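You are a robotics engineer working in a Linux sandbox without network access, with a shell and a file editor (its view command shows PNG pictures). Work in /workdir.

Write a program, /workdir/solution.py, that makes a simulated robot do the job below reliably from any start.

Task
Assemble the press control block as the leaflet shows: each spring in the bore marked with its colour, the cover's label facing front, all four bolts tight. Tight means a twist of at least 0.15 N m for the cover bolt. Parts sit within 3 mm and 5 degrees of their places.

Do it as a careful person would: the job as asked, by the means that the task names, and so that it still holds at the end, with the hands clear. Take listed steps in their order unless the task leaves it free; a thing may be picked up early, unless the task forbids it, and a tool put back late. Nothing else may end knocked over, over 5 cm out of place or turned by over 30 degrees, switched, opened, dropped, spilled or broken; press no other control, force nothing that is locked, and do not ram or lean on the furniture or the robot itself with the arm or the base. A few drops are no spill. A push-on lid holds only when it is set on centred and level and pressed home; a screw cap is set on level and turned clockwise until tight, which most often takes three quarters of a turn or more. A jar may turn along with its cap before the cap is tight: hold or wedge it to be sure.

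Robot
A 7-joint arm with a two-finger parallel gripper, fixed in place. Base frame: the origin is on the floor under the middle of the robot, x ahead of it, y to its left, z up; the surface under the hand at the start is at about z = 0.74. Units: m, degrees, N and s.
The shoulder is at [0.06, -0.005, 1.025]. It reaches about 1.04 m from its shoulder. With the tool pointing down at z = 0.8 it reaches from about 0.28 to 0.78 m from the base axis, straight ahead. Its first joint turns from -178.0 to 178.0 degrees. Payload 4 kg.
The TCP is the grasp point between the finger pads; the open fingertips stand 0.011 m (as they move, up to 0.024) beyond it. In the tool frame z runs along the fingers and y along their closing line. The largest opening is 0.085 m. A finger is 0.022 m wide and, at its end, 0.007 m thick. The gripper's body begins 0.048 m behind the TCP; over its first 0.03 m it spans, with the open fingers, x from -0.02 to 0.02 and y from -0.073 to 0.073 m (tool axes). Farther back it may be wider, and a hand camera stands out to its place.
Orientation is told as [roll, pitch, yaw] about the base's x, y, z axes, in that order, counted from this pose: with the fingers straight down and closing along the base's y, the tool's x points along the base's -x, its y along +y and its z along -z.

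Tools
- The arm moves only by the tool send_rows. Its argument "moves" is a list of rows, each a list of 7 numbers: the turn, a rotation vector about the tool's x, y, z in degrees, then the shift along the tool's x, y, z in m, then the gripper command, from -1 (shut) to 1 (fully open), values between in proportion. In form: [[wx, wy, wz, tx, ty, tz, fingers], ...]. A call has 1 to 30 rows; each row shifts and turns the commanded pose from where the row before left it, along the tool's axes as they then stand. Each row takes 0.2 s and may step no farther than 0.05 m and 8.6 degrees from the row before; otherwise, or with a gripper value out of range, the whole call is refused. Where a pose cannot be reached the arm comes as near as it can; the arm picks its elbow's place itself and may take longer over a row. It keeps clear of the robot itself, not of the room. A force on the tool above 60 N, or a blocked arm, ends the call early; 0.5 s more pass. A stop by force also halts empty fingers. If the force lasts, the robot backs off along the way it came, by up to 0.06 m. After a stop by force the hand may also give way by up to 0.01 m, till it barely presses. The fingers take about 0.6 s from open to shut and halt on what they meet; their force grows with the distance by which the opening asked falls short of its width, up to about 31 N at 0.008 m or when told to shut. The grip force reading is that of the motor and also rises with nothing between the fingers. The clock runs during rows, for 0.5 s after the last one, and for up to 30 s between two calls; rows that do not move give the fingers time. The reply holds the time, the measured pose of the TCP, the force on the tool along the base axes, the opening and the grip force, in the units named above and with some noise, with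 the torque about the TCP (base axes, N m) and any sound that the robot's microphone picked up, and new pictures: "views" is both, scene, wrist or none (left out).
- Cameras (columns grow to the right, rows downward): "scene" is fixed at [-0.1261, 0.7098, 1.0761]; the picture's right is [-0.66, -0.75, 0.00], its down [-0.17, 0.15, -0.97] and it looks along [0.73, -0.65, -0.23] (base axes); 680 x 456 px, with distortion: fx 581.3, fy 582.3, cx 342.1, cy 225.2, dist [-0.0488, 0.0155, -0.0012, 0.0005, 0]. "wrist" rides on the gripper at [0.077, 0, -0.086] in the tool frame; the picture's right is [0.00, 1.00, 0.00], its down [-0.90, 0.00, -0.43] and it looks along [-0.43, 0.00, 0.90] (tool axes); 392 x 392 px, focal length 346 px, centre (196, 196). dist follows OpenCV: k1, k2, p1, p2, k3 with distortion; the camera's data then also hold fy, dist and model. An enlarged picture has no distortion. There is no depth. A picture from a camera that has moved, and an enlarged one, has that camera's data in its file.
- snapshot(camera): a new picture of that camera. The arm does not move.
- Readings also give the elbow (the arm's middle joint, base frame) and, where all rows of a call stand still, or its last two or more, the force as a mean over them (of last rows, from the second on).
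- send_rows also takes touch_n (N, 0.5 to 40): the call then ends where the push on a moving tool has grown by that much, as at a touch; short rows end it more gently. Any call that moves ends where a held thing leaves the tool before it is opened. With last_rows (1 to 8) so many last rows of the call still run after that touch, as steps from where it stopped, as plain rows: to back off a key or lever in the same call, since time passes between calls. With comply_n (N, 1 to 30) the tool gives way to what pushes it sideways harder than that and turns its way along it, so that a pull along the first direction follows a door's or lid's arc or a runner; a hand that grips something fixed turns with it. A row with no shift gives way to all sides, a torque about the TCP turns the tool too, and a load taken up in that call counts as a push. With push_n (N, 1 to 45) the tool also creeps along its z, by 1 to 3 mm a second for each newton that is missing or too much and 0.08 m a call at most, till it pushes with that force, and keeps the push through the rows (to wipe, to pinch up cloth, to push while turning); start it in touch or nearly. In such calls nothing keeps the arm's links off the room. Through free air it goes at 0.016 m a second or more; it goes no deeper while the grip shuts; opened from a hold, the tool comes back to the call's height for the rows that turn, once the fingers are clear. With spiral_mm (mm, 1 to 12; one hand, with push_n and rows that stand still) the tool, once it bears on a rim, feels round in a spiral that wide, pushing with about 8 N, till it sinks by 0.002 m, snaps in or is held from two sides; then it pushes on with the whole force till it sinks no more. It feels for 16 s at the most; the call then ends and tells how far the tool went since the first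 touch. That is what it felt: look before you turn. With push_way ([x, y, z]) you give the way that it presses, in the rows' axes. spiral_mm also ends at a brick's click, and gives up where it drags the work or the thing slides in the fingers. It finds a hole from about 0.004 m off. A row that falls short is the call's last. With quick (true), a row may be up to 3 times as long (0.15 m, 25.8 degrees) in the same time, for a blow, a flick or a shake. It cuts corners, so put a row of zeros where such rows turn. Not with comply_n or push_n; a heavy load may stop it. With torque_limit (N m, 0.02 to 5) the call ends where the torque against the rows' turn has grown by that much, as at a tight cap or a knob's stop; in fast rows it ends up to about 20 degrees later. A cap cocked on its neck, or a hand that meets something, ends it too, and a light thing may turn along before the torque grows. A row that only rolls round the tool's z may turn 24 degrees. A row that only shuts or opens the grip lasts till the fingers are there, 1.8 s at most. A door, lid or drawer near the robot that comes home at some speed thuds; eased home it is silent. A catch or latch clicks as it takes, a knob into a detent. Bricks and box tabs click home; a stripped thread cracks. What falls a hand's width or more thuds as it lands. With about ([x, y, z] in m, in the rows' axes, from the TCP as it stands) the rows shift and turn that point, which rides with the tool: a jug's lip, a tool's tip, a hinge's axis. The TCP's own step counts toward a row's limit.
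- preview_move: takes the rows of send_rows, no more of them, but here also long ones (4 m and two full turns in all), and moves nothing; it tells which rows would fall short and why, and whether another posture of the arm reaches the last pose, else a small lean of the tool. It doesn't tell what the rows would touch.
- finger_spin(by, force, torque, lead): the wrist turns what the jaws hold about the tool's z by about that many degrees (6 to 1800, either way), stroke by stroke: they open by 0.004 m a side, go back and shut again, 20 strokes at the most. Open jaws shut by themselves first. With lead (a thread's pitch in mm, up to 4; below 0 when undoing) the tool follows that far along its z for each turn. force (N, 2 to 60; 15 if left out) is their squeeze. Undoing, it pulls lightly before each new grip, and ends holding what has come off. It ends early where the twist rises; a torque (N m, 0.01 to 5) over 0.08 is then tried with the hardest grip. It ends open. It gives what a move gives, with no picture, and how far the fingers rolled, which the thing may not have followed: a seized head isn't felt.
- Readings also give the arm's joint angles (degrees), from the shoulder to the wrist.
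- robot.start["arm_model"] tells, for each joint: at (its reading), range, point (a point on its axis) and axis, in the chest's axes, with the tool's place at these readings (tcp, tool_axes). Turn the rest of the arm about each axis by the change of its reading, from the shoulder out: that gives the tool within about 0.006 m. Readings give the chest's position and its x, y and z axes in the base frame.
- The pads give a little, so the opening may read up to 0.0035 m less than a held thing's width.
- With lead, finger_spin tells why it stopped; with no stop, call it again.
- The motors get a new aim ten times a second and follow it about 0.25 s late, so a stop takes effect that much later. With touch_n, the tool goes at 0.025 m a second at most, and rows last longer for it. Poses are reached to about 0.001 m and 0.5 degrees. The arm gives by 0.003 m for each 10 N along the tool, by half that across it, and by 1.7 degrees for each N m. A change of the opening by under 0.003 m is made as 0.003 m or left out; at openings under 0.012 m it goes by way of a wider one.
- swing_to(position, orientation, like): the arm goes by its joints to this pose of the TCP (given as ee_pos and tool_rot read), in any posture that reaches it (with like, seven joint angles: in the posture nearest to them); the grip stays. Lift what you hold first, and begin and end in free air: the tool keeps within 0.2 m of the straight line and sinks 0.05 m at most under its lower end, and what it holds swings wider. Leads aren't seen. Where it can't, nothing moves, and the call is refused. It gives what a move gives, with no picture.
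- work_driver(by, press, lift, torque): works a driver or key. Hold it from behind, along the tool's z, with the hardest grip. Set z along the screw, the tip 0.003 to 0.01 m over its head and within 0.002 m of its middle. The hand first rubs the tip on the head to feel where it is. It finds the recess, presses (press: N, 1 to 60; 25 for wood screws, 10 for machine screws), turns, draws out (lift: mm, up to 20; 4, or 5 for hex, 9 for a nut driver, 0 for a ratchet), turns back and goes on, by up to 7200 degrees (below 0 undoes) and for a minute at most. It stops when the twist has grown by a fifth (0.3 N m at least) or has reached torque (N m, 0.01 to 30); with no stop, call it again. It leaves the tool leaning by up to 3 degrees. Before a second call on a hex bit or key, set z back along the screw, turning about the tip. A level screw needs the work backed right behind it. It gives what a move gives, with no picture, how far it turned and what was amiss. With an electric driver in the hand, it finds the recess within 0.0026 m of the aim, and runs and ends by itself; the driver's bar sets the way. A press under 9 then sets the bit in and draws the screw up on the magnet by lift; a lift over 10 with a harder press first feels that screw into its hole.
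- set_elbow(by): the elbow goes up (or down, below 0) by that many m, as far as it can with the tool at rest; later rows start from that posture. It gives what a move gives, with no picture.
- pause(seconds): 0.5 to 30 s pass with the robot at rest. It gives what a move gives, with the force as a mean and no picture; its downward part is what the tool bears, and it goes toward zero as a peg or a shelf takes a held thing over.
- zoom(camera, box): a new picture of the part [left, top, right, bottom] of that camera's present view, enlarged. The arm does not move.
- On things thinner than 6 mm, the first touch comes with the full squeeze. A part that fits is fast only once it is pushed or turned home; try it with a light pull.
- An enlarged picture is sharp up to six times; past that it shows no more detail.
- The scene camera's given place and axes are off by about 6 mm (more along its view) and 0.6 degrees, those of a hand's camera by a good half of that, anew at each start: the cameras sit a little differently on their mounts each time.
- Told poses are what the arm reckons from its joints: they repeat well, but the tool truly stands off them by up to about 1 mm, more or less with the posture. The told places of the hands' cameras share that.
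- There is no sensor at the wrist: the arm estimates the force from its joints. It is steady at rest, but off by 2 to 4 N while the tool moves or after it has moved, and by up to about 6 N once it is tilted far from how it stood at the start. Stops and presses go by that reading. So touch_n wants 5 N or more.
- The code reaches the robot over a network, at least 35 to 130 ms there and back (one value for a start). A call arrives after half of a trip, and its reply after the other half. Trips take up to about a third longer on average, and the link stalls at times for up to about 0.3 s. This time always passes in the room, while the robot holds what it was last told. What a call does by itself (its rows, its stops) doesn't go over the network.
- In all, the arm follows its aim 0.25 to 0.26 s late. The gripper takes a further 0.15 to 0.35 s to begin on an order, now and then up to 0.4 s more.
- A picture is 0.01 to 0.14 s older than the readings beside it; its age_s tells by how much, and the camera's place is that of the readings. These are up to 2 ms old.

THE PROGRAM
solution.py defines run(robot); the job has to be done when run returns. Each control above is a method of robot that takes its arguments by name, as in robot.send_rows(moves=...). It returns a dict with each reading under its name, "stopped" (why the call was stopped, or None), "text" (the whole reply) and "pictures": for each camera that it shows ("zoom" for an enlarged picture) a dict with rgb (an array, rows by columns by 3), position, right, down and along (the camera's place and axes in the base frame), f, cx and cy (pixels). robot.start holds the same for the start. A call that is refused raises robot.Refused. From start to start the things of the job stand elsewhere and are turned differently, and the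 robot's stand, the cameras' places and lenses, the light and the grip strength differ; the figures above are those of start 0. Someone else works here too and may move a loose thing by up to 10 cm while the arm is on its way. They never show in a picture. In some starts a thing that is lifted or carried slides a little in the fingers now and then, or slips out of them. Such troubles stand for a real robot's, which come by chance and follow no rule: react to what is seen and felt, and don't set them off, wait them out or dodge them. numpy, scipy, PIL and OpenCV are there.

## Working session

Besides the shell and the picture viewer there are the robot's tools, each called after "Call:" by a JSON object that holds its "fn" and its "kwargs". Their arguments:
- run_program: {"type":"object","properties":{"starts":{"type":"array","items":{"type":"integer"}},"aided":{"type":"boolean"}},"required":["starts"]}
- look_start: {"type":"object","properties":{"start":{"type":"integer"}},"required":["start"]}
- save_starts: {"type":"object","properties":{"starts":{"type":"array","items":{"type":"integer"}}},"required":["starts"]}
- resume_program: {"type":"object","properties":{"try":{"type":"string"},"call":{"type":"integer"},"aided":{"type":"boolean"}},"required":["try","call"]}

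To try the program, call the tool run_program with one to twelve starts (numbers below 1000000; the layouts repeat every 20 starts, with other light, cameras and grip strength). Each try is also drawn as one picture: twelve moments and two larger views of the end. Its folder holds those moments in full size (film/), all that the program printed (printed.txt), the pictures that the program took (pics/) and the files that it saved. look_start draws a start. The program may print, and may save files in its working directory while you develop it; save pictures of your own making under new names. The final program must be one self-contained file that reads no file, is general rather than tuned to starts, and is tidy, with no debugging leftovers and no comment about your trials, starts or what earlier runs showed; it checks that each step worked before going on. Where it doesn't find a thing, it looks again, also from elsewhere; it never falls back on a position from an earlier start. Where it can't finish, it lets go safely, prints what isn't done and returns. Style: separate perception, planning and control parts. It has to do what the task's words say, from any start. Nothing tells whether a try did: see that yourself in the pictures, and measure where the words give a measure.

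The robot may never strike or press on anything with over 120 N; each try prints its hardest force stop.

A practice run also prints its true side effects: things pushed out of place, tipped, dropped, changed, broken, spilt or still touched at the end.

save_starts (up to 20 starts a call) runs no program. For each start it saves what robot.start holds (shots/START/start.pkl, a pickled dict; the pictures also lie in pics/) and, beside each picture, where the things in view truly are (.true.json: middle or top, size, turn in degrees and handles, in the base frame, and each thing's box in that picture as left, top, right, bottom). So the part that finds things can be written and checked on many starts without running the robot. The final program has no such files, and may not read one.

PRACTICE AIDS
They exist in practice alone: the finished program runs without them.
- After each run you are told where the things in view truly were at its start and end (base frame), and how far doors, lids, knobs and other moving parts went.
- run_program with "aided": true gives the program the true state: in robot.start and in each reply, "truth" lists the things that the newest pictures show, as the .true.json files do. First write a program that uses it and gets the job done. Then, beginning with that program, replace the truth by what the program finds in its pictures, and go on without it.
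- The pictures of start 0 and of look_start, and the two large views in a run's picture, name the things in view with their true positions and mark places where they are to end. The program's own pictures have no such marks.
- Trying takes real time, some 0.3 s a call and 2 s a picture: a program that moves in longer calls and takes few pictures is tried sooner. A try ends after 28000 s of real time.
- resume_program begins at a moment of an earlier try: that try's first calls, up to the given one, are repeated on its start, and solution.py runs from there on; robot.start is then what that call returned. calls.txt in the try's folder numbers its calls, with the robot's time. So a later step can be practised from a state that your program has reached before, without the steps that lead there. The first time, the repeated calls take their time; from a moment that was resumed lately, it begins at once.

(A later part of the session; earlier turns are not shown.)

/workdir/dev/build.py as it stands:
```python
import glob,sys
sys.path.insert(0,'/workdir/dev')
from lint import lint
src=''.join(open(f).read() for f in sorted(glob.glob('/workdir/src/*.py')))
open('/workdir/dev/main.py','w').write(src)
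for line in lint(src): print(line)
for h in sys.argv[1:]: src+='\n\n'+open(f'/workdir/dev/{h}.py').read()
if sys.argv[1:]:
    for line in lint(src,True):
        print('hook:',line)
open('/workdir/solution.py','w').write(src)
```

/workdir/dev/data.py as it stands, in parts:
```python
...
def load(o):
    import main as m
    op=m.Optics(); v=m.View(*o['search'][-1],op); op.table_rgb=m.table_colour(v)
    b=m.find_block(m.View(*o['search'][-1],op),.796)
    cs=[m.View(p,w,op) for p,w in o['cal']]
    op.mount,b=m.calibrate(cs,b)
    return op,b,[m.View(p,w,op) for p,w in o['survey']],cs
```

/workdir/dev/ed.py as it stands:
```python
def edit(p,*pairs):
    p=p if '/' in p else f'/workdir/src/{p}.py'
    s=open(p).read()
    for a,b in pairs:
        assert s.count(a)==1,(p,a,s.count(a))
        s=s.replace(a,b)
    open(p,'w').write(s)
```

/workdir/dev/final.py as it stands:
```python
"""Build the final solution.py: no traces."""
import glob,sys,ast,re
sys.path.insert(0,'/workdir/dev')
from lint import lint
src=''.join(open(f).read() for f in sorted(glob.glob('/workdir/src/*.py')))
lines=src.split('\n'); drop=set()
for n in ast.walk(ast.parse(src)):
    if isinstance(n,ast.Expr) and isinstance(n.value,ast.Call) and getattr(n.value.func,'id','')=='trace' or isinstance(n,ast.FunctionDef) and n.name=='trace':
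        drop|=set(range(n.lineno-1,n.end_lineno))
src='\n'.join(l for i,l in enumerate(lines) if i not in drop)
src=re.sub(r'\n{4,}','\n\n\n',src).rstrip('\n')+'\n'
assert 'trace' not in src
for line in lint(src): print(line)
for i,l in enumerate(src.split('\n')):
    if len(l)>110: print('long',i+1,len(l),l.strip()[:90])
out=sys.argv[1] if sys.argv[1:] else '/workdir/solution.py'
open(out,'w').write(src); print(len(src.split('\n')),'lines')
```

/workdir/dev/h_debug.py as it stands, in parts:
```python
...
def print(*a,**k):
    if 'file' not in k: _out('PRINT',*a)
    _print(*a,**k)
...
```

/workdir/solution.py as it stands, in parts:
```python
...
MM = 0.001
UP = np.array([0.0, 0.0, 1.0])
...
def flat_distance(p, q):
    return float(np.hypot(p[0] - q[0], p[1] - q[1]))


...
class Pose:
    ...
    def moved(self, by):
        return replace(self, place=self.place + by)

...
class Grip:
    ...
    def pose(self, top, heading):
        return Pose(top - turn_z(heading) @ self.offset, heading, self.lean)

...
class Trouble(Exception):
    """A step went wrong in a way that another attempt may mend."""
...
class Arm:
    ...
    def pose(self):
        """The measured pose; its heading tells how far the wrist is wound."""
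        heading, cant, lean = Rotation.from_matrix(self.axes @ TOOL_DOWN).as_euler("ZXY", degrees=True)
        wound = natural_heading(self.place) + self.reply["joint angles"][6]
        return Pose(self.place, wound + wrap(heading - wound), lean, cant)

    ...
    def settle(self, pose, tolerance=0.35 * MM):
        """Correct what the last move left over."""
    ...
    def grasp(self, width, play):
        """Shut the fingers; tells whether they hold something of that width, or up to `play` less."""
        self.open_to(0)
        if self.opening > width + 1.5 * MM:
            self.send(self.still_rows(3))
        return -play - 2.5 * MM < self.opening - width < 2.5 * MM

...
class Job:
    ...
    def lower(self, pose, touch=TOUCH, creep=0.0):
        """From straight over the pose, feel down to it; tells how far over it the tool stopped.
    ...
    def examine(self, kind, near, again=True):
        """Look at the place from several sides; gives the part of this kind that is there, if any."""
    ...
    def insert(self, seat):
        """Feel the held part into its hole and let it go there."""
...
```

```bash
cd /workdir; python3 - <<'E'
import glob,json,pickle,numpy as np
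for s in (1,8):
    for f in glob.glob(f'shots/{s}/pics/*scene*.true.json')+glob.glob(f'shots/{s}/*scene*.true.json'):
        T=json.load(open(f)); T=T if isinstance(T,list) else T.get('things',T)
        print(s,[ (t['centre'],t.get('yaw')) for t in T if 'leaflet' in t['name']])
for r in ('047_start121','049_start21','048_start128','049_start28','040_start101','040_start108'):
    try: S=pickle.load(open(f'runs/{r}/states.pkl','rb'))
    except Exception as x: print(r,x); continue
    last=None
    for s in S:
        l=s['bench']['leaflet']; v=(np.round(l[0][:2],3).tolist(),round(float(l[1]),1))
        if v!=last: print(r,s['name'],round(s['t']),v)
        last=v
E
grep -B6 -A3 "refused" runs/049_start35/trace.txt | cut -c1-200; grep -B4 -A1 " short goal" runs/049_start39/trace.txt | cut -c1-250
```

```text
1 []
8 []
047_start121 cage in the green bore 53 ([0.738, 0.008], -12.2)
047_start121 cage in the blue bore 181 ([0.738, 0.009], -11.7)
049_start21 cage in the green bore 52 ([0.738, 0.008], -12.2)
049_start21 cage in the red bore 168 ([0.738, 0.009], -12.0)
049_start21 cover 663 ([0.738, 0.009], -12.2)
049_start21 bolt 1 801 ([0.79, -0.005], -1.6)
049_start21 bolt 2 892 ([0.794, -0.005], -3.0)
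048_start128 cage in the green bore 59 ([0.669, 0.033], -4.2)
049_start28 cage in the green bore 60 ([0.669, 0.034], -4.1)
049_start28 cage in the blue bore 202 ([0.669, 0.033], -4.5)
049_start28 poppet in the green bore 288 ([0.668, 0.034], -4.5)
049_start28 dowel 2 612 ([0.669, 0.039], -4.5)
049_start28 bolt 1 789 ([0.683, 0.034], -6.5)
040_start101 cage in the green bore 51 ([0.737, 0.009], -12.2)
040_start108 cage in the green bore 51 ([0.669, 0.033], -4.3)
790 p118 EXAM dowel views=3.0 near=[421.39, -296.87, 754.01] mid=[420.95, -296.48, 764.16] tilt=1.93 az=-1.76 TRUE [0.421, -0.298, 0.755] tilt=180 yaw=94.0
790 p118 righting lean=0.0 roll=9.23 width=10.0 down=-1.93 to=[427.52, -301.63, 765.01] 
799 p118 elbow to=[-56.5, 41.1, -26.9, 98.0, -155.9, -46.5, 168.1] 
805 p118 took width=10.0 short=0.0 
811 p118 set down short=10.09 
817 p118 swing q=[-69.9, 35.8, -63.9, 64.4, -148.7, -98.4, 155.8] 
817 p118 PRINT dowel 2: swing_to was refused: it found no way there; nothing moved
818 p118 swing q=[-69.8, 35.9, -63.8, 64.3, -148.7, -98.6, 155.9] 
834 p118 swung q=[-39.7, 24.2, -0.6, 65.7, 0.3, 92.1, -0.4] 
841 p119 block moved=[-0.36, 0.15, 0.0] yaw=-0.01 
477 p106 ribs a=[0.22, 0.38, 0.14] b=[0.02, 0.02, 0.01] 
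477 p106 EXAM poppet views=3.0 near=[384.62, 564.65, 749.4] mid=[376.93, 547.73, 749.4] tilt=90.0 az=-107.97 TRUE [0.378, 0.548, 0.749] tilt=90 yaw=161.0
477 p106 righting lean=0.0 roll=25.76 width=24.35 down=0.0 to=[271.6, 508.43, 764.95] 
491 p106 elbow to=[53.4, 58.6, -16.8, 54.9, 15.4, 68.1, 17.6] 
500 p106 short goal=[0.38, 0.56, 0.77] h=265.95 l=0.0 at=[0.38, 0.56, 0.77] q=[53.8, 62.6, -16.2, 56.3, 16.3, 63.0, 17.4] 
500 p106 PRINT poppet in the green bore: the arm falls short of its pose
--
547 p122 fallen best=0.58 in_view=0.88 mid=[377.79, 547.0, 749.4] tilt=90.0 
547 p122 ribs a=[0.02, 0.02, 0.02] b=[0.19, 0.41, 0.09] 
547 p122 EXAM poppet views=3.0 near=[383.74, 563.97, 749.4] mid=[377.79, 547.0, 749.4] tilt=90.0 az=-107.48 TRUE [0.378, 0.548, 0.749] tilt=90 yaw=161.0
547 p122 righting lean=0.0 roll=12.35 width=18.0 down=-0.0 to=[274.66, 502.07, 768.45] 
560 p122 short goal=[0.38, 0.56, 0.77] h=252.52 l=0.0 at=[0.38, 0.56, 0.77] q=[57.3, 62.3, -7.4, 55.1, 7.6, 63.0, 8.6] 
560 p122 PRINT poppet in the green bore: the arm falls short of its pose
```

```bash
cd /workdir; awk '/STEP cover/{f=1} /STEP bolt 1/{f=0} f' runs/049_start21/trace.txt | cut -c1-170; echo; awk '/STEP cover/{f=1} /STEP bolt 1/{f=0} f' runs/049_start28/trace.txt | cut -c1-170 | head -20; echo; grep -E " block moved|righting|took|PRINT" runs/049_start39/trace.txt | awk '$1>400 && $1<680' | cut -c1-150; awk '$1>491 && $1<503' runs/049_start39/joints.txt | cut -c1-120
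```

```text
663 p100 STEP cover
668 p101 cover share=0.98 moved=[-0.63, 0.09, -0.42] yaw=-0.28 
668 p101 label evidence=0.32 upright=1.0 
672 p102 cover share=0.91 moved=[0.16, 0.16, -0.6] yaw=0.0 
681 p102 took width=56.1 short=0.0 
684 p102 INJECT [0.612 0.007 0.876] beside -10
684 p102 PRINT cover: let go on purpose
691 p103 block moved=[0.29, -0.05, 0.0] yaw=0.09 
716 p115 body cost=47.02 at=[702.96, -67.36, 761.22] angles=[168.62, -0.98, 7.85] 
716 p115 stock 3 [] 
716 p115 lead bolt best=0.68 at=[580.76, 131.69, 849.08] 
716 p115 lead bolt best=0.64 at=[625.09, -259.89, 765.58] 
716 p115 lead bolt best=0.6 at=[562.48, -31.78, 800.08] 
716 p115 lead bolt best=0.39 at=[598.48, -31.84, 800.08] 
716 p115 lead bolt best=0.3 at=[562.72, 106.22, 849.08] 
730 p118 standing bolt level=740.08 share=0.66 foot=0.0 look=1.0 
730 p118 standing bolt level=740.08 share=0.33 foot=1.0 look=1.0 
730 p118 standing bolt level=764.58 share=0.08 foot=0.0 look=1.0 
730 p118 standing bolt level=764.58 share=0.27 foot=1.0 look=1.0 
730 p118 standing bolt level=745.08 share=0.85 foot=0.0 look=1.0 
730 p118 standing bolt level=745.08 share=0.26 foot=1.0 look=1.0 
730 p118 EXAM bolt views=3.0 near=[624.96, -259.82, 798.08] mid=[624.77, -259.77, 771.58] tilt=0.0 az=0.0 TRUE [0.625, -0.26, 0.771] tilt=0 yaw=-90.0
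739 p119 cover share=0.97 moved=[1.9, 0.53, -0.45] yaw=0.14 
739 p119 label evidence=0.35 upright=0.0 
739 p119 swinging lean=0.0 roll=78.41 to=[419.72, -181.53, 772.08] yaw=108.22 
751 p119 took width=56.1 short=0.0 
764 p119 foot short=13.15 grip=43.4 
770 p119 laid force=[-0.6, 4.8, 10.3] 
776 p120 cover share=0.91 moved=[5.97, 0.95, -0.45] yaw=0.1 
776 p120 label evidence=0.25 upright=1.0 
778 p121 cover share=0.91 moved=[-0.38, 0.38, -0.56] yaw=0.07 
786 p121 took width=56.1 short=0.0 
792 p122 HAND cover top=[612.08, 49.8, 863.8] heading=89.9 TRUE d=[0.2, 0.1, 0.2] tilt=0 yaw=-90.0
792 p122 grip share=0.85 shift=[0.19, -0.2, 0.1] tilt=-0.57 
792 p122 marks n=2.0 shift=[-0.14, 0.19, 0.0] 
798 p122 cover on short=0.0 force=[0.2, 0.3, -4.8] 
801 p123 cover share=0.92 moved=[-0.27, 0.05, -0.63] yaw=-0.44 

645 p120 STEP cover
651 p121 cover share=0.98 moved=[-1.19, 0.27, -0.43] yaw=-0.33 
651 p121 label evidence=0.32 upright=1.0 
655 p122 cover share=0.79 moved=[-0.19, -0.01, -0.33] yaw=-0.05 
665 p122 took width=55.9 short=0.0 
668 p122 INJECT [0.61  0.154 0.876] beside -11
668 p122 PRINT cover: let go on purpose
674 p123 block moved=[0.43, -0.29, 0.0] yaw=-0.03 
700 p135 body cost=239.0 at=[669.32, 164.9, 768.67] angles=[0.32, 0.19, 87.61] 
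700 p135 stock 4 [('blue spring', [0.683, 0.155]), ('blue spring', [0.681, 0.142]), ('blue spring', [0.683, 0.169]), ('poppet', [0.669, 0.128]), ('poppet', [0.669, 0.203]
700 p135 laying lean=11.81 roll=105.02 to=[420.25, 374.13, 771.71] cant=48.0 
717 p135 took width=31.7 short=0.0 
728 p135 set down short=1.31 
734 p136 cover share=0.95 moved=[4.18, -2.44, -0.74] yaw=0.08 
734 p136 label evidence=-0.22 upright=0.0 
734 p136 swinging lean=0.0 roll=0.53 to=[420.25, 374.13, 771.71] yaw=136.08 
744 p136 took width=55.9 short=0.0 
755 p136 foot short=11.8 grip=41.5 
761 p136 laid force=[0.9, 0.5, 1.0] 
768 p137 cover share=0.93 moved=[0.07, 0.2, -0.82] yaw=-0.31 

427 p90 took width=17.9 short=0.0 
430 p90 PRINT poppet in the green bore: let go on purpose
437 p91 block moved=[0.42, -0.81, 0.0] yaw=-0.16 
477 p106 righting lean=0.0 roll=25.76 width=24.35 down=0.0 to=[271.6, 508.43, 764.95] 
500 p106 PRINT poppet in the green bore: the arm falls short of its pose
507 p107 block moved=[-0.8, -1.17, 0.0] yaw=0.54 
547 p122 righting lean=0.0 roll=12.35 width=18.0 down=-0.0 to=[274.66, 502.07, 768.45] 
560 p122 PRINT poppet in the green bore: the arm falls short of its pose
568 p123 block moved=[-1.02, -1.0, 0.0] yaw=0.79 
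607 p138 righting lean=-10.0 roll=11.84 width=18.0 down=-10.0 to=[268.96, 499.12, 768.09] 
626 p138 took width=17.3 short=0.0 
644 p141 righting lean=-20.0 roll=101.22 width=18.0 down=70.0 to=[207.15, 509.9, 774.46] 
666 p141 took width=17.3 short=0.0 
491.1 set_elbow [0.3817, 0.5592, 0.8215] [53.4, 58.6, -16.8, 54.9, 15.4, 68.1, 17.6]
492.1 send_rows [0.3808, 0.5598, 0.7942] [53.5, 60.8, -16.7, 55.5, 15.8, 65.8, 17.8]
493.0 send_rows [0.3819, 0.559, 0.7947] [53.4, 60.6, -16.6, 55.7, 15.8, 65.7, 17.4]
494.0 send_rows [0.3811, 0.5599, 0.7936] [53.5, 60.4, -16.4, 56.5, 15.9, 64.7, 17.0]
495.0 send_rows [0.3813, 0.5597, 0.7944] [53.4, 60.7, -16.7, 55.6, 15.8, 65.7, 17.8]
497.1 send_rows [0.38, 0.5624, 0.7671] [53.9, 62.8, -16.1, 56.1, 16.3, 63.0, 17.2]
498.0 send_rows [0.3805, 0.5621, 0.7692] [53.7, 62.6, -16.3, 56.3, 16.2, 62.9, 17.6]
499.0 send_rows [0.3806, 0.5624, 0.7693] [53.6, 62.6, -16.3, 56.4, 16.1, 62.8, 17.2]
499.9 send_rows [0.3806, 0.5621, 0.7692] [53.8, 62.6, -16.2, 56.3, 16.3, 63.0, 17.4]
501.5 send_rows [0.3695, 0.5307, 0.9382] [52.4, 48.3, -17.9, 54.4, 13.6, 79.1, 18.4]
```

```bash
cd /workdir; cat > /tmp/e.py <<'E'
import sys; sys.path.insert(0,'dev')
from ed import edit
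edit('i_job',('''        off_centre = part.tilt > 0 and flat_distance(part.middle, near) > 0.025
        return off_centre and again and self.examine(kind, part.middle, again=False) or part
''','''        if again and part.tilt > 0 and flat_distance(part.middle, near) > 0.025:
            return self.examine(kind, part.middle, again=False) or part
        return part
'''),('''        short = self.lower(grasp.pose)
        if short > 2.5 * MM:
            self.bench.blocked.append(grasp.pose)
            raise Trouble("the fingers met something on their way down")
        self.arm.settle(grasp.pose.moved(UP * (short + MM) * (short != 0)), tolerance=0.5 * MM)
''','''        try:
            short = self.lower(grasp.pose)
            if short > 2.5 * MM:
                raise Trouble("the fingers met something on their way down")
            self.arm.settle(grasp.pose.moved(UP * (short + MM) * (short != 0)), tolerance=0.5 * MM)
        except Trouble:
            self.bench.blocked.append(grasp.pose)
            raise
'''),('''            except Trouble as trouble:
                print(f"{name}: {trouble}")
''','''            except (Trouble, *FAILED_FITS) as trouble:
                print(f"{name}: {trouble}")
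'''),('''ATTEMPTS = 7
''','''ATTEMPTS = 7
FAILED_FITS = ValueError, cv2.error     # raised on pictures that show too little to fit
'''))
E
python3 /tmp/e.py; python3 dev/build.py h_debug; python3 dev/final.py; cp solution.py dev/final_a.py; grep -n -i -E "trial|start [0-9]|run [0-9]|debug|truth|open\(" solution.py
```

```text
2645 lines
```

Call:
{"fn": "run_program", "kwargs": {"starts": [136,137,138,139,140,141,142,143,144,145,146,147]}}

```text
start 136: the program ran to its end; ended at 1079 s after 732 calls; force stops 0; side effects: none; picture: runs/050_start136/film.png
truly, at the start (base frame, m): valve cage middle [0.477, 0.467, 0.767], turned -14.0 degrees; hollow poppet middle [0.457, 0.53, 0.767], turned -1.0 degrees; green poppet spring middle [0.7, 0.155, 0.759], turned -105.0 degrees; valve cage middle [0.543, 0.219, 0.767], turned 90.0 degrees; hollow poppet middle [0.699, 0.229, 0.767], turned 75.0 degrees; red poppet spring middle [0.655, 0.427, 0.766], turned -90.0 degrees; valve cage middle [0.449, 0.252, 0.767], turned -114.0 degrees; hollow poppet middle [0.804, 0.427, 0.767], turned 61.0 degrees; blue poppet spring middle [0.655, 0.381, 0.766], turned -90.0 degrees; dowel pin middle [0.724, 0.191, 0.755], turned 157.0 degrees; dowel pin middle [0.713, -0.096, 0.755], turned 105.0 degrees; brass orifice middle [0.524, 0.039, 0.752], turned 127.0 degrees; blue control cover middle [0.502, -0.104, 0.756], turned -55.0 degrees; cover bolt middle [0.675, -0.16, 0.771], turned -90.0 degrees; cover bolt middle [0.675, -0.202, 0.771], turned -90.0 degrees; cover bolt middle [0.675, -0.244, 0.771], turned -90.0 degrees
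truly, at the end (base frame, m): blue control cover middle [0.629, 0.15, 0.812], turned -90.0 degrees; cover bolt middle [0.648, 0.068, 0.809], turned -163.0 degrees; cover bolt middle [0.612, 0.232, 0.809], turned 40.0 degrees; cover bolt middle [0.612, 0.068, 0.809], turned 34.0 degrees; cover bolt middle [0.648, 0.232, 0.809], turned 50.0 degrees; steel press block middle [0.63, 0.15, 0.768], turned -90.0 degrees; press control leaflet middle [0.921, 0.032, 0.873], turned -73.0 degrees; red hex key middle [0.585, -0.26, 0.785], turned -90.0 degrees
bolt 4: it slipped out of the fingers
The block is assembled.

start 137: the program ran to its end; ended at 1027 s after 678 calls; force stops 0; side effects: none; picture: runs/050_start137/film.png
truly, at the start (base frame, m): valve cage middle [0.675, 0.045, 0.767], turned -72.0 degrees; hollow poppet middle [0.316, 0.403, 0.767], turned -105.0 degrees; green poppet spring middle [0.605, 0.235, 0.766], turned -90.0 degrees; valve cage middle [0.521, 0.208, 0.767], turned -60.0 degrees; hollow poppet middle [0.638, 0.531, 0.767], turned 132.0 degrees; red poppet spring middle [0.605, 0.327, 0.766], turned -90.0 degrees; valve cage middle [0.489, 0.004, 0.767], turned -22.0 degrees; hollow poppet middle [0.66, 0.225, 0.767], turned -75.0 degrees; blue poppet spring middle [0.605, 0.281, 0.766], turned -90.0 degrees; dowel pin middle [0.698, -0.314, 0.755], turned -55.0 degrees; dowel pin middle [0.481, 0.09, 0.755], turned -161.0 degrees; brass orifice middle [0.484, -0.25, 0.752], turned 174.0 degrees; blue control cover middle [0.55, -0.167, 0.756], turned -98.0 degrees; cover bolt middle [0.625, -0.26, 0.771], turned -90.0 degrees; cover bolt middle [0.625, -0.302, 0.771], turned -90.0 degrees; cover bolt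 middle [0.625, -0.344, 0.771], turned -90.0 degrees
truly, at the end (base frame, m): blue control cover middle [0.579, 0.05, 0.812], turned -90.0 degrees; cover bolt middle [0.562, -0.032, 0.809], turned -171.0 degrees; cover bolt middle [0.598, 0.132, 0.809], turned 49.0 degrees; cover bolt middle [0.598, -0.032, 0.809], turned -157.0 degrees; cover bolt middle [0.562, 0.132, 0.809], turned 39.0 degrees; steel press block middle [0.58, 0.05, 0.768], turned -90.0 degrees; press control leaflet middle [0.878, 0.099, 0.873], turned -103.0 degrees; red hex key middle [0.535, -0.36, 0.785], turned -90.0 degrees
The block is assembled.

start 138: the program ran to its end; ended at 985 s after 659 calls; force stops 0; side effects: none; picture: runs/050_start138/film.png
truly, at the start (base frame, m): valve cage middle [0.752, 0.422, 0.767], turned 22.0 degrees; hollow poppet middle [0.391, 0.034, 0.767], turned 161.0 degrees; green poppet spring middle [0.493, 0.14, 0.759], turned -27.0 degrees; valve cage middle [0.674, 0.179, 0.767], turned 166.0 degrees; hollow poppet middle [0.754, 0.282, 0.767], turned 92.0 degrees; red poppet spring middle [0.605, 0.277, 0.766], turned -90.0 degrees; valve cage middle [0.71, 0.339, 0.767], turned -177.0 degrees; hollow poppet middle [0.5, 0.418, 0.767], turned -20.0 degrees; blue poppet spring middle [0.605, 0.231, 0.766], turned -90.0 degrees; dowel pin middle [0.724, -0.136, 0.755], turned -19.0 degrees; dowel pin middle [0.526, -0.125, 0.755], turned 64.0 degrees; brass orifice middle [0.473, -0.166, 0.752], turned -88.0 degrees; blue control cover middle [0.527, -0.247, 0.756], turned -88.0 degrees; cover bolt middle [0.625, -0.31, 0.771], turned -90.0 degrees; cover bolt middle [0.625, -0.352, 0.771], turned -90.0 degrees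; cover bolt middle [0.625, -0.394, 0.771], turned -90.0 degrees
truly, at the end (base frame, m): blue control cover middle [0.58, 0.0, 0.812], turned -90.0 degrees; cover bolt middle [0.562, 0.082, 0.809], turned 17.0 degrees; cover bolt middle [0.562, -0.082, 0.809], turned -123.0 degrees; cover bolt middle [0.598, 0.082, 0.809], turned 80.0 degrees; cover bolt middle [0.598, -0.082, 0.809], turned -148.0 degrees; steel press block middle [0.58, 0.0, 0.768], turned -90.0 degrees; press control leaflet middle [0.905, -0.084, 0.873], turned -71.0 degrees; red hex key middle [0.535, -0.41, 0.785], turned -90.0 degrees
The block is assembled.

start 139: the program ran to its end; ended at 1285 s after 867 calls; force stops 0; side effects: none; picture: runs/050_start139/film.png
truly, at the start (base frame, m): valve cage middle [0.271, 0.507, 0.767], turned -36.0 degrees; hollow poppet middle [0.159, 0.54, 0.767], turned 130.0 degrees; green poppet spring middle [0.398, 0.579, 0.759], turned 37.0 degrees; valve cage middle [0.181, 0.651, 0.767], turned 171.0 degrees; hollow poppet middle [0.253, 0.387, 0.767], turned -72.0 degrees; red poppet spring middle [0.267, 0.659, 0.766], turned -45.0 degrees; valve cage middle [0.155, 0.447, 0.767], turned -126.0 degrees; hollow poppet middle [0.315, 0.757, 0.767], turned 134.0 degrees; blue poppet spring middle [0.3, 0.626, 0.766], turned -45.0 degrees; dowel pin middle [0.728, 0.139, 0.755], turned -132.0 degrees; dowel pin middle [0.744, 0.311, 0.755], turned -14.0 degrees; brass orifice middle [0.566, 0.181, 0.752], turned 168.0 degrees; blue control cover middle [0.42, 0.259, 0.756], turned -16.0 degrees; cover bolt middle [0.697, 0.258, 0.771], turned -45.0 degrees; cover bolt middle [0.726, 0.228, 0.771], turned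 -45.0 degrees; cover bolt middle [0.756, 0.199, 0.771], turned -45.0 degrees
truly, at the end (base frame, m): blue control cover middle [0.446, 0.446, 0.812], turned -45.0 degrees; cover bolt middle [0.4, 0.516, 0.809], turned 142.0 degrees; cover bolt middle [0.516, 0.4, 0.809], turned -120.0 degrees; cover bolt middle [0.491, 0.375, 0.809], turned -73.0 degrees; cover bolt middle [0.375, 0.491, 0.809], turned 84.0 degrees; steel press block middle [0.445, 0.446, 0.768], turned -45.0 degrees; red hex key middle [0.704, 0.124, 0.785], turned -45.0 degrees
dowel 1: the dowel is not where it was
dowel 1: it slipped out of the fingers
cover: it slipped out of the fingers
The block is assembled.

start 140: the program ran to its end; ended at 1171 s after 815 calls; force stops 0; side effects: none; picture: runs/050_start140/film.png
truly, at the start (base frame, m): valve cage middle [0.666, 0.271, 0.767], turned -66.0 degrees; hollow poppet middle [0.434, 0.325, 0.767], turned -10.0 degrees; green poppet spring middle [0.605, 0.335, 0.766], turned -90.0 degrees; valve cage middle [0.682, 0.334, 0.767], turned 115.0 degrees; hollow poppet middle [0.68, 0.412, 0.767], turned -100.0 degrees; red poppet spring middle [0.605, 0.427, 0.766], turned -90.0 degrees; valve cage middle [0.359, 0.377, 0.767], turned 57.0 degrees; hollow poppet middle [0.453, 0.199, 0.767], turned -92.0 degrees; blue poppet spring middle [0.605, 0.381, 0.766], turned -90.0 degrees; dowel pin middle [0.717, 0.024, 0.755], turned -172.0 degrees; dowel pin middle [0.711, -0.098, 0.755], turned -154.0 degrees; brass orifice middle [0.513, 0.109, 0.752], turned 154.0 degrees; blue control cover middle [0.492, -0.079, 0.756], turned 47.0 degrees; cover bolt middle [0.625, -0.16, 0.771], turned -90.0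 degrees; cover bolt middle [0.625, -0.202, 0.771], turned -90.0 degrees; cover bolt middle [0.625, -0.244, 0.771], turned -90.0 degrees
truly, at the end (base frame, m): valve cage middle [0.58, 0.15, 0.779], turned -98.0 degrees; hollow poppet middle [0.58, 0.151, 0.787], turned 97.0 degrees; green poppet spring middle [0.58, 0.206, 0.803], turned -35.0 degrees; valve cage middle [0.58, 0.094, 0.779], turned 177.0 degrees; hollow poppet middle [0.581, 0.094, 0.787], turned -42.0 degrees; red poppet spring middle [0.579, 0.15, 0.803], turned -50.0 degrees; valve cage middle [0.58, 0.206, 0.779], turned 99.0 degrees; hollow poppet middle [0.58, 0.206, 0.787], turned -19.0 degrees; blue poppet spring middle [0.58, 0.094, 0.803], turned -42.0 degrees; dowel pin middle [0.717, 0.024, 0.755], turned -172.0 degrees; dowel pin middle [0.711, -0.098, 0.755], turned -154.0 degrees; brass orifice middle [0.513, 0.34, 0.746], turned -50.0 degrees; blue control cover middle [0.492, -0.079, 0.756], turned 47.0 degrees; cover bolt middle [0.625, -0.16, 0.771], turned -90.0 degrees; cover bolt middle [0.625, -0.202, 0.771], turned -90.0 degrees; cover bolt middle [0.625, -0.244, 0.771], turned -90.0 degrees
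cage in the green bore: it slipped out of the fingers
poppet in the green bore: it slipped out of the fingers
poppet in the green bore: it slipped out of the fingers
orifice: the fingers did not close on it
orifice: the fingers did not close on it
orifice: the fingers did not close on it
orifice: the fingers did not close on it
orifice: the fingers did not close on it
orifice: the fingers did not close on it
orifice: it slipped out of the fingers
Not done: orifice, dowel 1, dowel 2, cover, bolt 1, bolt 2, bolt 3, bolt 4, tightening bolt 1, tightening bolt 2, tightening bolt 3, tightening bolt 4

start 141: the program ran to its end; ended at 999 s after 657 calls; force stops 0; side effects: none; picture: runs/050_start141/film.png
truly, at the start (base frame, m): valve cage middle [0.397, 0.27, 0.767], turned 119.0 degrees; hollow poppet middle [0.44, 0.363, 0.767], turned 18.0 degrees; valve cage middle [0.469, 0.131, 0.767], turned 98.0 degrees; hollow poppet middle [0.493, 0.377, 0.767], turned -101.0 degrees; red poppet spring middle [0.605, 0.327, 0.766], turned -90.0 degrees; valve cage middle [0.537, 0.235, 0.767], turned -142.0 degrees; hollow poppet middle [0.84, 0.381, 0.767], turned -127.0 degrees; blue poppet spring middle [0.605, 0.281, 0.766], turned -90.0 degrees; dowel pin middle [0.458, -0.204, 0.755], turned 56.0 degrees; dowel pin middle [0.585, -0.078, 0.755], turned -1.0 degrees; brass orifice middle [0.558, -0.424, 0.752], turned 96.0 degrees; blue control cover middle [0.553, -0.216, 0.756], turned -82.0 degrees; cover bolt middle [0.625, -0.26, 0.771], turned -90.0 degrees; cover bolt middle [0.625, -0.302, 0.771], turned -90.0 degrees; cover bolt middle [0.625, -0.344, 0.771], turned -90.0 degrees; cover bolt middle [0.625, -0.386, 0.771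], turned -90.0 degrees
truly, at the end (base frame, m): blue control cover middle [0.58, 0.05, 0.812], turned -90.0 degrees; cover bolt middle [0.562, -0.032, 0.809], turned -136.0 degrees; cover bolt middle [0.598, -0.032, 0.809], turned 8.0 degrees; cover bolt middle [0.562, 0.132, 0.809], turned 50.0 degrees; cover bolt middle [0.598, 0.132, 0.809], turned 43.0 degrees; steel press block middle [0.58, 0.05, 0.768], turned -90.0 degrees; press control leaflet middle [0.838, -0.013, 0.873], turned -103.0 degrees; red hex key middle [0.535, -0.36, 0.785], turned -90.0 degrees
The block is assembled.

start 142: the program ran to its end; ended at 1142 s after 736 calls; force stops 0; side effects: none; picture: runs/050_start142/film.png
truly, at the start (base frame, m): valve cage middle [0.662, 0.38, 0.767], turned -160.0 degrees; hollow poppet middle [0.612, 0.465, 0.767], turned 168.0 degrees; green poppet spring middle [0.504, 0.05, 0.759], turned -29.0 degrees; valve cage middle [0.692, 0.162, 0.767], turned 121.0 degrees; hollow poppet middle [0.502, 0.215, 0.767], turned -71.0 degrees; red poppet spring middle [0.605, 0.227, 0.766], turned -90.0 degrees; valve cage middle [0.452, 0.123, 0.767], turned 153.0 degrees; hollow poppet middle [0.486, -0.058, 0.767], turned 174.0 degrees; blue poppet spring middle [0.605, 0.181, 0.766], turned -90.0 degrees; dowel pin middle [0.692, -0.344, 0.755], turned -160.0 degrees; dowel pin middle [0.708, -0.425, 0.755], turned -169.0 degrees; brass orifice middle [0.467, -0.138, 0.752], turned 141.0 degrees; blue control cover middle [0.457, -0.315, 0.756], turned -125.0 degrees; cover bolt middle [0.625, -0.36, 0.771], turned -90.0 degrees; cover bolt middle [0.625, -0.402, 0.771], turned -90.0 degrees; cover bolt middle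 [0.625, -0.444, 0.771], turned -90.0 degrees
truly, at the end (base frame, m): blue control cover middle [0.579, -0.05, 0.812], turned -90.0 degrees; cover bolt middle [0.562, -0.132, 0.809], turned -159.0 degrees; cover bolt middle [0.598, 0.032, 0.809], turned -139.0 degrees; cover bolt middle [0.562, 0.032, 0.809], turned -146.0 degrees; cover bolt middle [0.598, -0.132, 0.809], turned -148.0 degrees; steel press block middle [0.58, -0.05, 0.768], turned -90.0 degrees; press control leaflet middle [0.891, -0.047, 0.873], turned -105.0 degrees; red hex key middle [0.535, -0.46, 0.785], turned -90.0 degrees
cover: it slipped out of the fingers
The block is assembled.

start 143: the program ran to its end; ended at 1023 s after 723 calls; force stops 0; side effects: none; picture: runs/050_start143/film.png
truly, at the start (base frame, m): valve cage middle [0.402, 0.187, 0.767], turned -72.0 degrees; hollow poppet middle [0.733, 0.233, 0.767], turned -101.0 degrees; green poppet spring middle [0.605, 0.235, 0.766], turned -90.0 degrees; valve cage middle [0.769, 0.317, 0.767], turned 27.0 degrees; hollow poppet middle [0.786, 0.233, 0.767], turned -49.0 degrees; red poppet spring middle [0.605, 0.327, 0.766], turned -90.0 degrees; valve cage middle [0.686, 0.146, 0.767], turned 9.0 degrees; hollow poppet middle [0.494, 0.232, 0.767], turned 70.0 degrees; blue poppet spring middle [0.605, 0.281, 0.766], turned -90.0 degrees; dowel pin middle [0.504, 0.041, 0.755], turned 61.0 degrees; dowel pin middle [0.653, -0.074, 0.755], turned -93.0 degrees; brass orifice middle [0.679, -0.065, 0.752], turned 62.0 degrees; blue control cover middle [0.438, -0.072, 0.756], turned -81.0 degrees; cover bolt middle [0.625, -0.26, 0.771], turned -90.0 degrees; cover bolt middle [0.625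, -0.302, 0.771], turned -90.0 degrees; cover bolt middle [0.625, -0.344, 0.771], turned -90.0 degrees
truly, at the end (base frame, m): blue control cover middle [0.58, 0.05, 0.812], turned -90.0 degrees; cover bolt middle [0.598, -0.032, 0.809], turned -165.0 degrees; cover bolt middle [0.562, 0.132, 0.809], turned 32.0 degrees; cover bolt middle [0.562, -0.032, 0.809], turned -123.0 degrees; cover bolt middle [0.598, 0.132, 0.809], turned 46.0 degrees; steel press block middle [0.58, 0.05, 0.768], turned -90.0 degrees; press control leaflet middle [0.899, -0.045, 0.873], turned -95.0 degrees; red hex key middle [0.535, -0.36, 0.785], turned -90.0 degrees
cage in the red bore: the cage is not where it was
The block is assembled.

start 144: the program ran to its end; ended at 1053 s after 678 calls; force stops 0; side effects: none; picture: runs/050_start144/film.png
truly, at the start (base frame, m): valve cage middle [0.576, 0.399, 0.767], turned 100.0 degrees; hollow poppet middle [0.718, 0.225, 0.767], turned 0.0 degrees; green poppet spring middle [0.655, 0.285, 0.766], turned -90.0 degrees; valve cage middle [0.763, 0.167, 0.767], turned -109.0 degrees; hollow poppet middle [0.434, 0.207, 0.767], turned 50.0 degrees; red poppet spring middle [0.655, 0.377, 0.766], turned -90.0 degrees; valve cage middle [0.805, 0.391, 0.767], turned -85.0 degrees; hollow poppet middle [0.746, 0.113, 0.767], turned -20.0 degrees; blue poppet spring middle [0.655, 0.331, 0.766], turned -90.0 degrees; dowel pin middle [0.485, -0.132, 0.755], turned 161.0 degrees; dowel pin middle [0.77, -0.204, 0.755], turned -71.0 degrees; brass orifice middle [0.708, 0.12, 0.752], turned 136.0 degrees; blue control cover middle [0.602, -0.117, 0.756], turned -103.0 degrees; cover bolt middle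 [0.675, -0.21, 0.771], turned -90.0 degrees; cover bolt middle [0.675, -0.252, 0.771], turned -90.0 degrees; cover bolt middle [0.675, -0.294, 0.771], turned -90.0 degrees
truly, at the end (base frame, m): blue control cover middle [0.63, 0.101, 0.812], turned -90.0 degrees; cover bolt middle [0.613, 0.182, 0.809], turned 14.0 degrees; cover bolt middle [0.612, 0.018, 0.809], turned -71.0 degrees; cover bolt middle [0.649, 0.182, 0.809], turned 62.0 degrees; cover bolt middle [0.648, 0.018, 0.809], turned -107.0 degrees; steel press block middle [0.63, 0.1, 0.768], turned -90.0 degrees; red hex key middle [0.585, -0.31, 0.785], turned -90.0 degrees
The block is assembled.

start 145: the program ran to its end; ended at 1024 s after 690 calls; force stops 0; side effects: none; picture: runs/050_start145/film.png
truly, at the start (base frame, m): valve cage middle [0.687, 0.406, 0.767], turned -149.0 degrees; hollow poppet middle [0.544, 0.595, 0.767], turned -139.0 degrees; green poppet spring middle [0.538, 0.254, 0.759], turned -110.0 degrees; valve cage middle [0.512, 0.523, 0.767], turned -61.0 degrees; hollow poppet middle [0.443, 0.126, 0.767], turned 120.0 degrees; red poppet spring middle [0.605, 0.377, 0.766], turned -90.0 degrees; valve cage middle [0.674, 0.284, 0.767], turned -93.0 degrees; hollow poppet middle [0.768, 0.463, 0.767], turned -158.0 degrees; blue poppet spring middle [0.605, 0.331, 0.766], turned -90.0 degrees; dowel pin middle [0.65, 0.002, 0.755], turned -107.0 degrees; dowel pin middle [0.613, -0.05, 0.755], turned -60.0 degrees; brass orifice middle [0.638, -0.377, 0.752], turned 131.0 degrees; blue control cover middle [0.438, -0.046, 0.756], turned -123.0 degrees; cover bolt middle [0.625, -0.21, 0.771], turned -90.0 degrees; cover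 bolt middle [0.625, -0.252, 0.771], turned -90.0 degrees; cover bolt middle [0.625, -0.294, 0.771], turned -90.0 degrees
truly, at the end (base frame, m): blue control cover middle [0.58, 0.1, 0.812], turned -91.0 degrees; cover bolt middle [0.598, 0.018, 0.809], turned 0.0 degrees; cover bolt middle [0.562, 0.182, 0.809], turned 26.0 degrees; cover bolt middle [0.562, 0.018, 0.809], turned 50.0 degrees; cover bolt middle [0.598, 0.182, 0.809], turned 42.0 degrees; steel press block middle [0.58, 0.1, 0.768], turned -90.0 degrees; press control leaflet middle [0.853, 0.14, 0.873], turned -78.0 degrees; red hex key middle [0.535, -0.31, 0.785], turned -90.0 degrees
The block is assembled.

start 146: the program ran to its end; ended at 1150 s after 742 calls; force stops 0; side effects: none; picture: runs/050_start146/film.png
truly, at the start (base frame, m): valve cage middle [0.407, 0.229, 0.767], turned 117.0 degrees; hollow poppet middle [0.499, 0.453, 0.767], turned 177.0 degrees; green poppet spring middle [0.67, 0.181, 0.759], turned -107.0 degrees; valve cage middle [0.38, 0.425, 0.767], turned -97.0 degrees; hollow poppet middle [0.558, 0.258, 0.767], turned 51.0 degrees; red poppet spring middle [0.605, 0.327, 0.766], turned -90.0 degrees; valve cage middle [0.683, 0.286, 0.767], turned -138.0 degrees; hollow poppet middle [0.654, 0.517, 0.767], turned 85.0 degrees; blue poppet spring middle [0.605, 0.281, 0.766], turned -90.0 degrees; dowel pin middle [0.721, -0.32, 0.755], turned -54.0 degrees; dowel pin middle [0.67, 0.149, 0.755], turned 125.0 degrees; brass orifice middle [0.682, -0.037, 0.752], turned 113.0 degrees; blue control cover middle [0.516, -0.163, 0.756], turned 95.0 degrees; cover bolt middle [0.625, -0.26, 0.771], turned -90.0 degrees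; cover bolt middle [0.625, -0.302, 0.771], turned -90.0 degrees; cover bolt middle [0.625, -0.344, 0.771], turned -90.0 degrees
truly, at the end (base frame, m): blue control cover middle [0.58, 0.05, 0.812], turned -90.0 degrees; cover bolt middle [0.598, 0.132, 0.809], turned 35.0 degrees; cover bolt middle [0.598, -0.032, 0.809], turned -162.0 degrees; cover bolt middle [0.562, 0.132, 0.809], turned 54.0 degrees; cover bolt middle [0.562, -0.032, 0.809], turned -126.0 degrees; steel press block middle [0.58, 0.05, 0.768], turned -90.0 degrees; press control leaflet middle [0.867, 0.178, 0.873], turned -80.0 degrees; red hex key middle [0.535, -0.36, 0.785], turned -90.0 degrees
poppet in the green bore: it slipped out of the fingers
The block is assembled.

start 147: the program ran to its end; ended at 1002 s after 691 calls; force stops 0; side effects: none; picture: runs/050_start147/film.png
truly, at the start (base frame, m): valve cage middle [0.451, 0.154, 0.767], turned 176.0 degrees; hollow poppet middle [0.445, 0.226, 0.767], turned -38.0 degrees; green poppet spring middle [0.605, 0.285, 0.766], turned -90.0 degrees; valve cage middle [0.685, 0.273, 0.767], turned 15.0 degrees; hollow poppet middle [0.692, 0.215, 0.767], turned 8.0 degrees; red poppet spring middle [0.605, 0.377, 0.766], turned -90.0 degrees; valve cage middle [0.447, 0.298, 0.767], turned 36.0 degrees; hollow poppet middle [0.674, 0.115, 0.767], turned -88.0 degrees; blue poppet spring middle [0.605, 0.331, 0.766], turned -90.0 degrees; dowel pin middle [0.476, -0.084, 0.755], turned 34.0 degrees; dowel pin middle [0.452, -0.015, 0.755], turned 103.0 degrees; brass orifice middle [0.651, -0.083, 0.752], turned -115.0 degrees; blue control cover middle [0.561, -0.128, 0.756], turned -93.0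 degrees; cover bolt middle [0.625, -0.21, 0.771], turned -90.0 degrees; cover bolt middle [0.625, -0.252, 0.771], turned -90.0 degrees; cover bolt middle [0.625, -0.294, 0.771], turned -90.0 degrees
truly, at the end (base frame, m): blue control cover middle [0.579, 0.1, 0.812], turned -91.0 degrees; cover bolt middle [0.598, 0.018, 0.809], turned -179.0 degrees; cover bolt middle [0.562, 0.182, 0.809], turned 47.0 degrees; cover bolt middle [0.562, 0.018, 0.809], turned -140.0 degrees; cover bolt middle [0.598, 0.182, 0.809], turned 40.0 degrees; steel press block middle [0.58, 0.1, 0.768], turned -90.0 degrees; press control leaflet middle [0.863, 0.235, 0.873], turned -83.0 degrees; red hex key middle [0.535, -0.31, 0.785], turned -90.0 degrees
The block is assembled.
```

```bash
cd /workdir; ls runs/050_start140 | head; ls runs/050_start140/pics | wc -l; tail -3 runs/050_start140/calls.txt | cut -c1-250; python3 - <<'E'
import re
L=open('runs/050_start140/calls.txt').read().split('\n')
print(len(L)); 
for l in L[440:452]: print(l[:200])
E
```

```text
calls.txt
film
film.png
pics
printed.txt
solution.py
434
813 1167.7 s send_rows
814 1168.9 s send_rows
815 1170.5 s send_rows
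816
441 632.6 s zoom
442 633.5 s send_rows
443 634.5 s send_rows
444 635.5 s send_rows
445 636.5 s send_rows
446 639.5 s send_rows
447 640.3 s send_rows
448 641.4 s send_rows
449 641.5 s zoom
450 642.4 s send_rows
451 643.4 s send_rows
452 646.3 s send_rows
```

```bash
cd /workdir; ls; ls runs/050_start140 | head; wc -l runs/050_start140/calls.txt; cat runs/050_start140/printed.txt; cmp solution.py dev/final_a.py && echo same
```

```text
dev
joints.txt
pics
runs
shots
solution.py
src
start0
trace.txt
calls.txt
film
film.png
pics
printed.txt
solution.py
815 runs/050_start140/calls.txt
cage in the green bore: it slipped out of the fingers
poppet in the green bore: it slipped out of the fingers
poppet in the green bore: it slipped out of the fingers
orifice: the fingers did not close on it
orifice: the fingers did not close on it
orifice: the fingers did not close on it
orifice: the fingers did not close on it
orifice: the fingers did not close on it
orifice: the fingers did not close on it
orifice: it slipped out of the fingers
Not done: orifice, dowel 1, dowel 2, cover, bolt 1, bolt 2, bolt 3, bolt 4, tightening bolt 1, tightening bolt 2, tightening bolt 3, tightening bolt 4
same
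```

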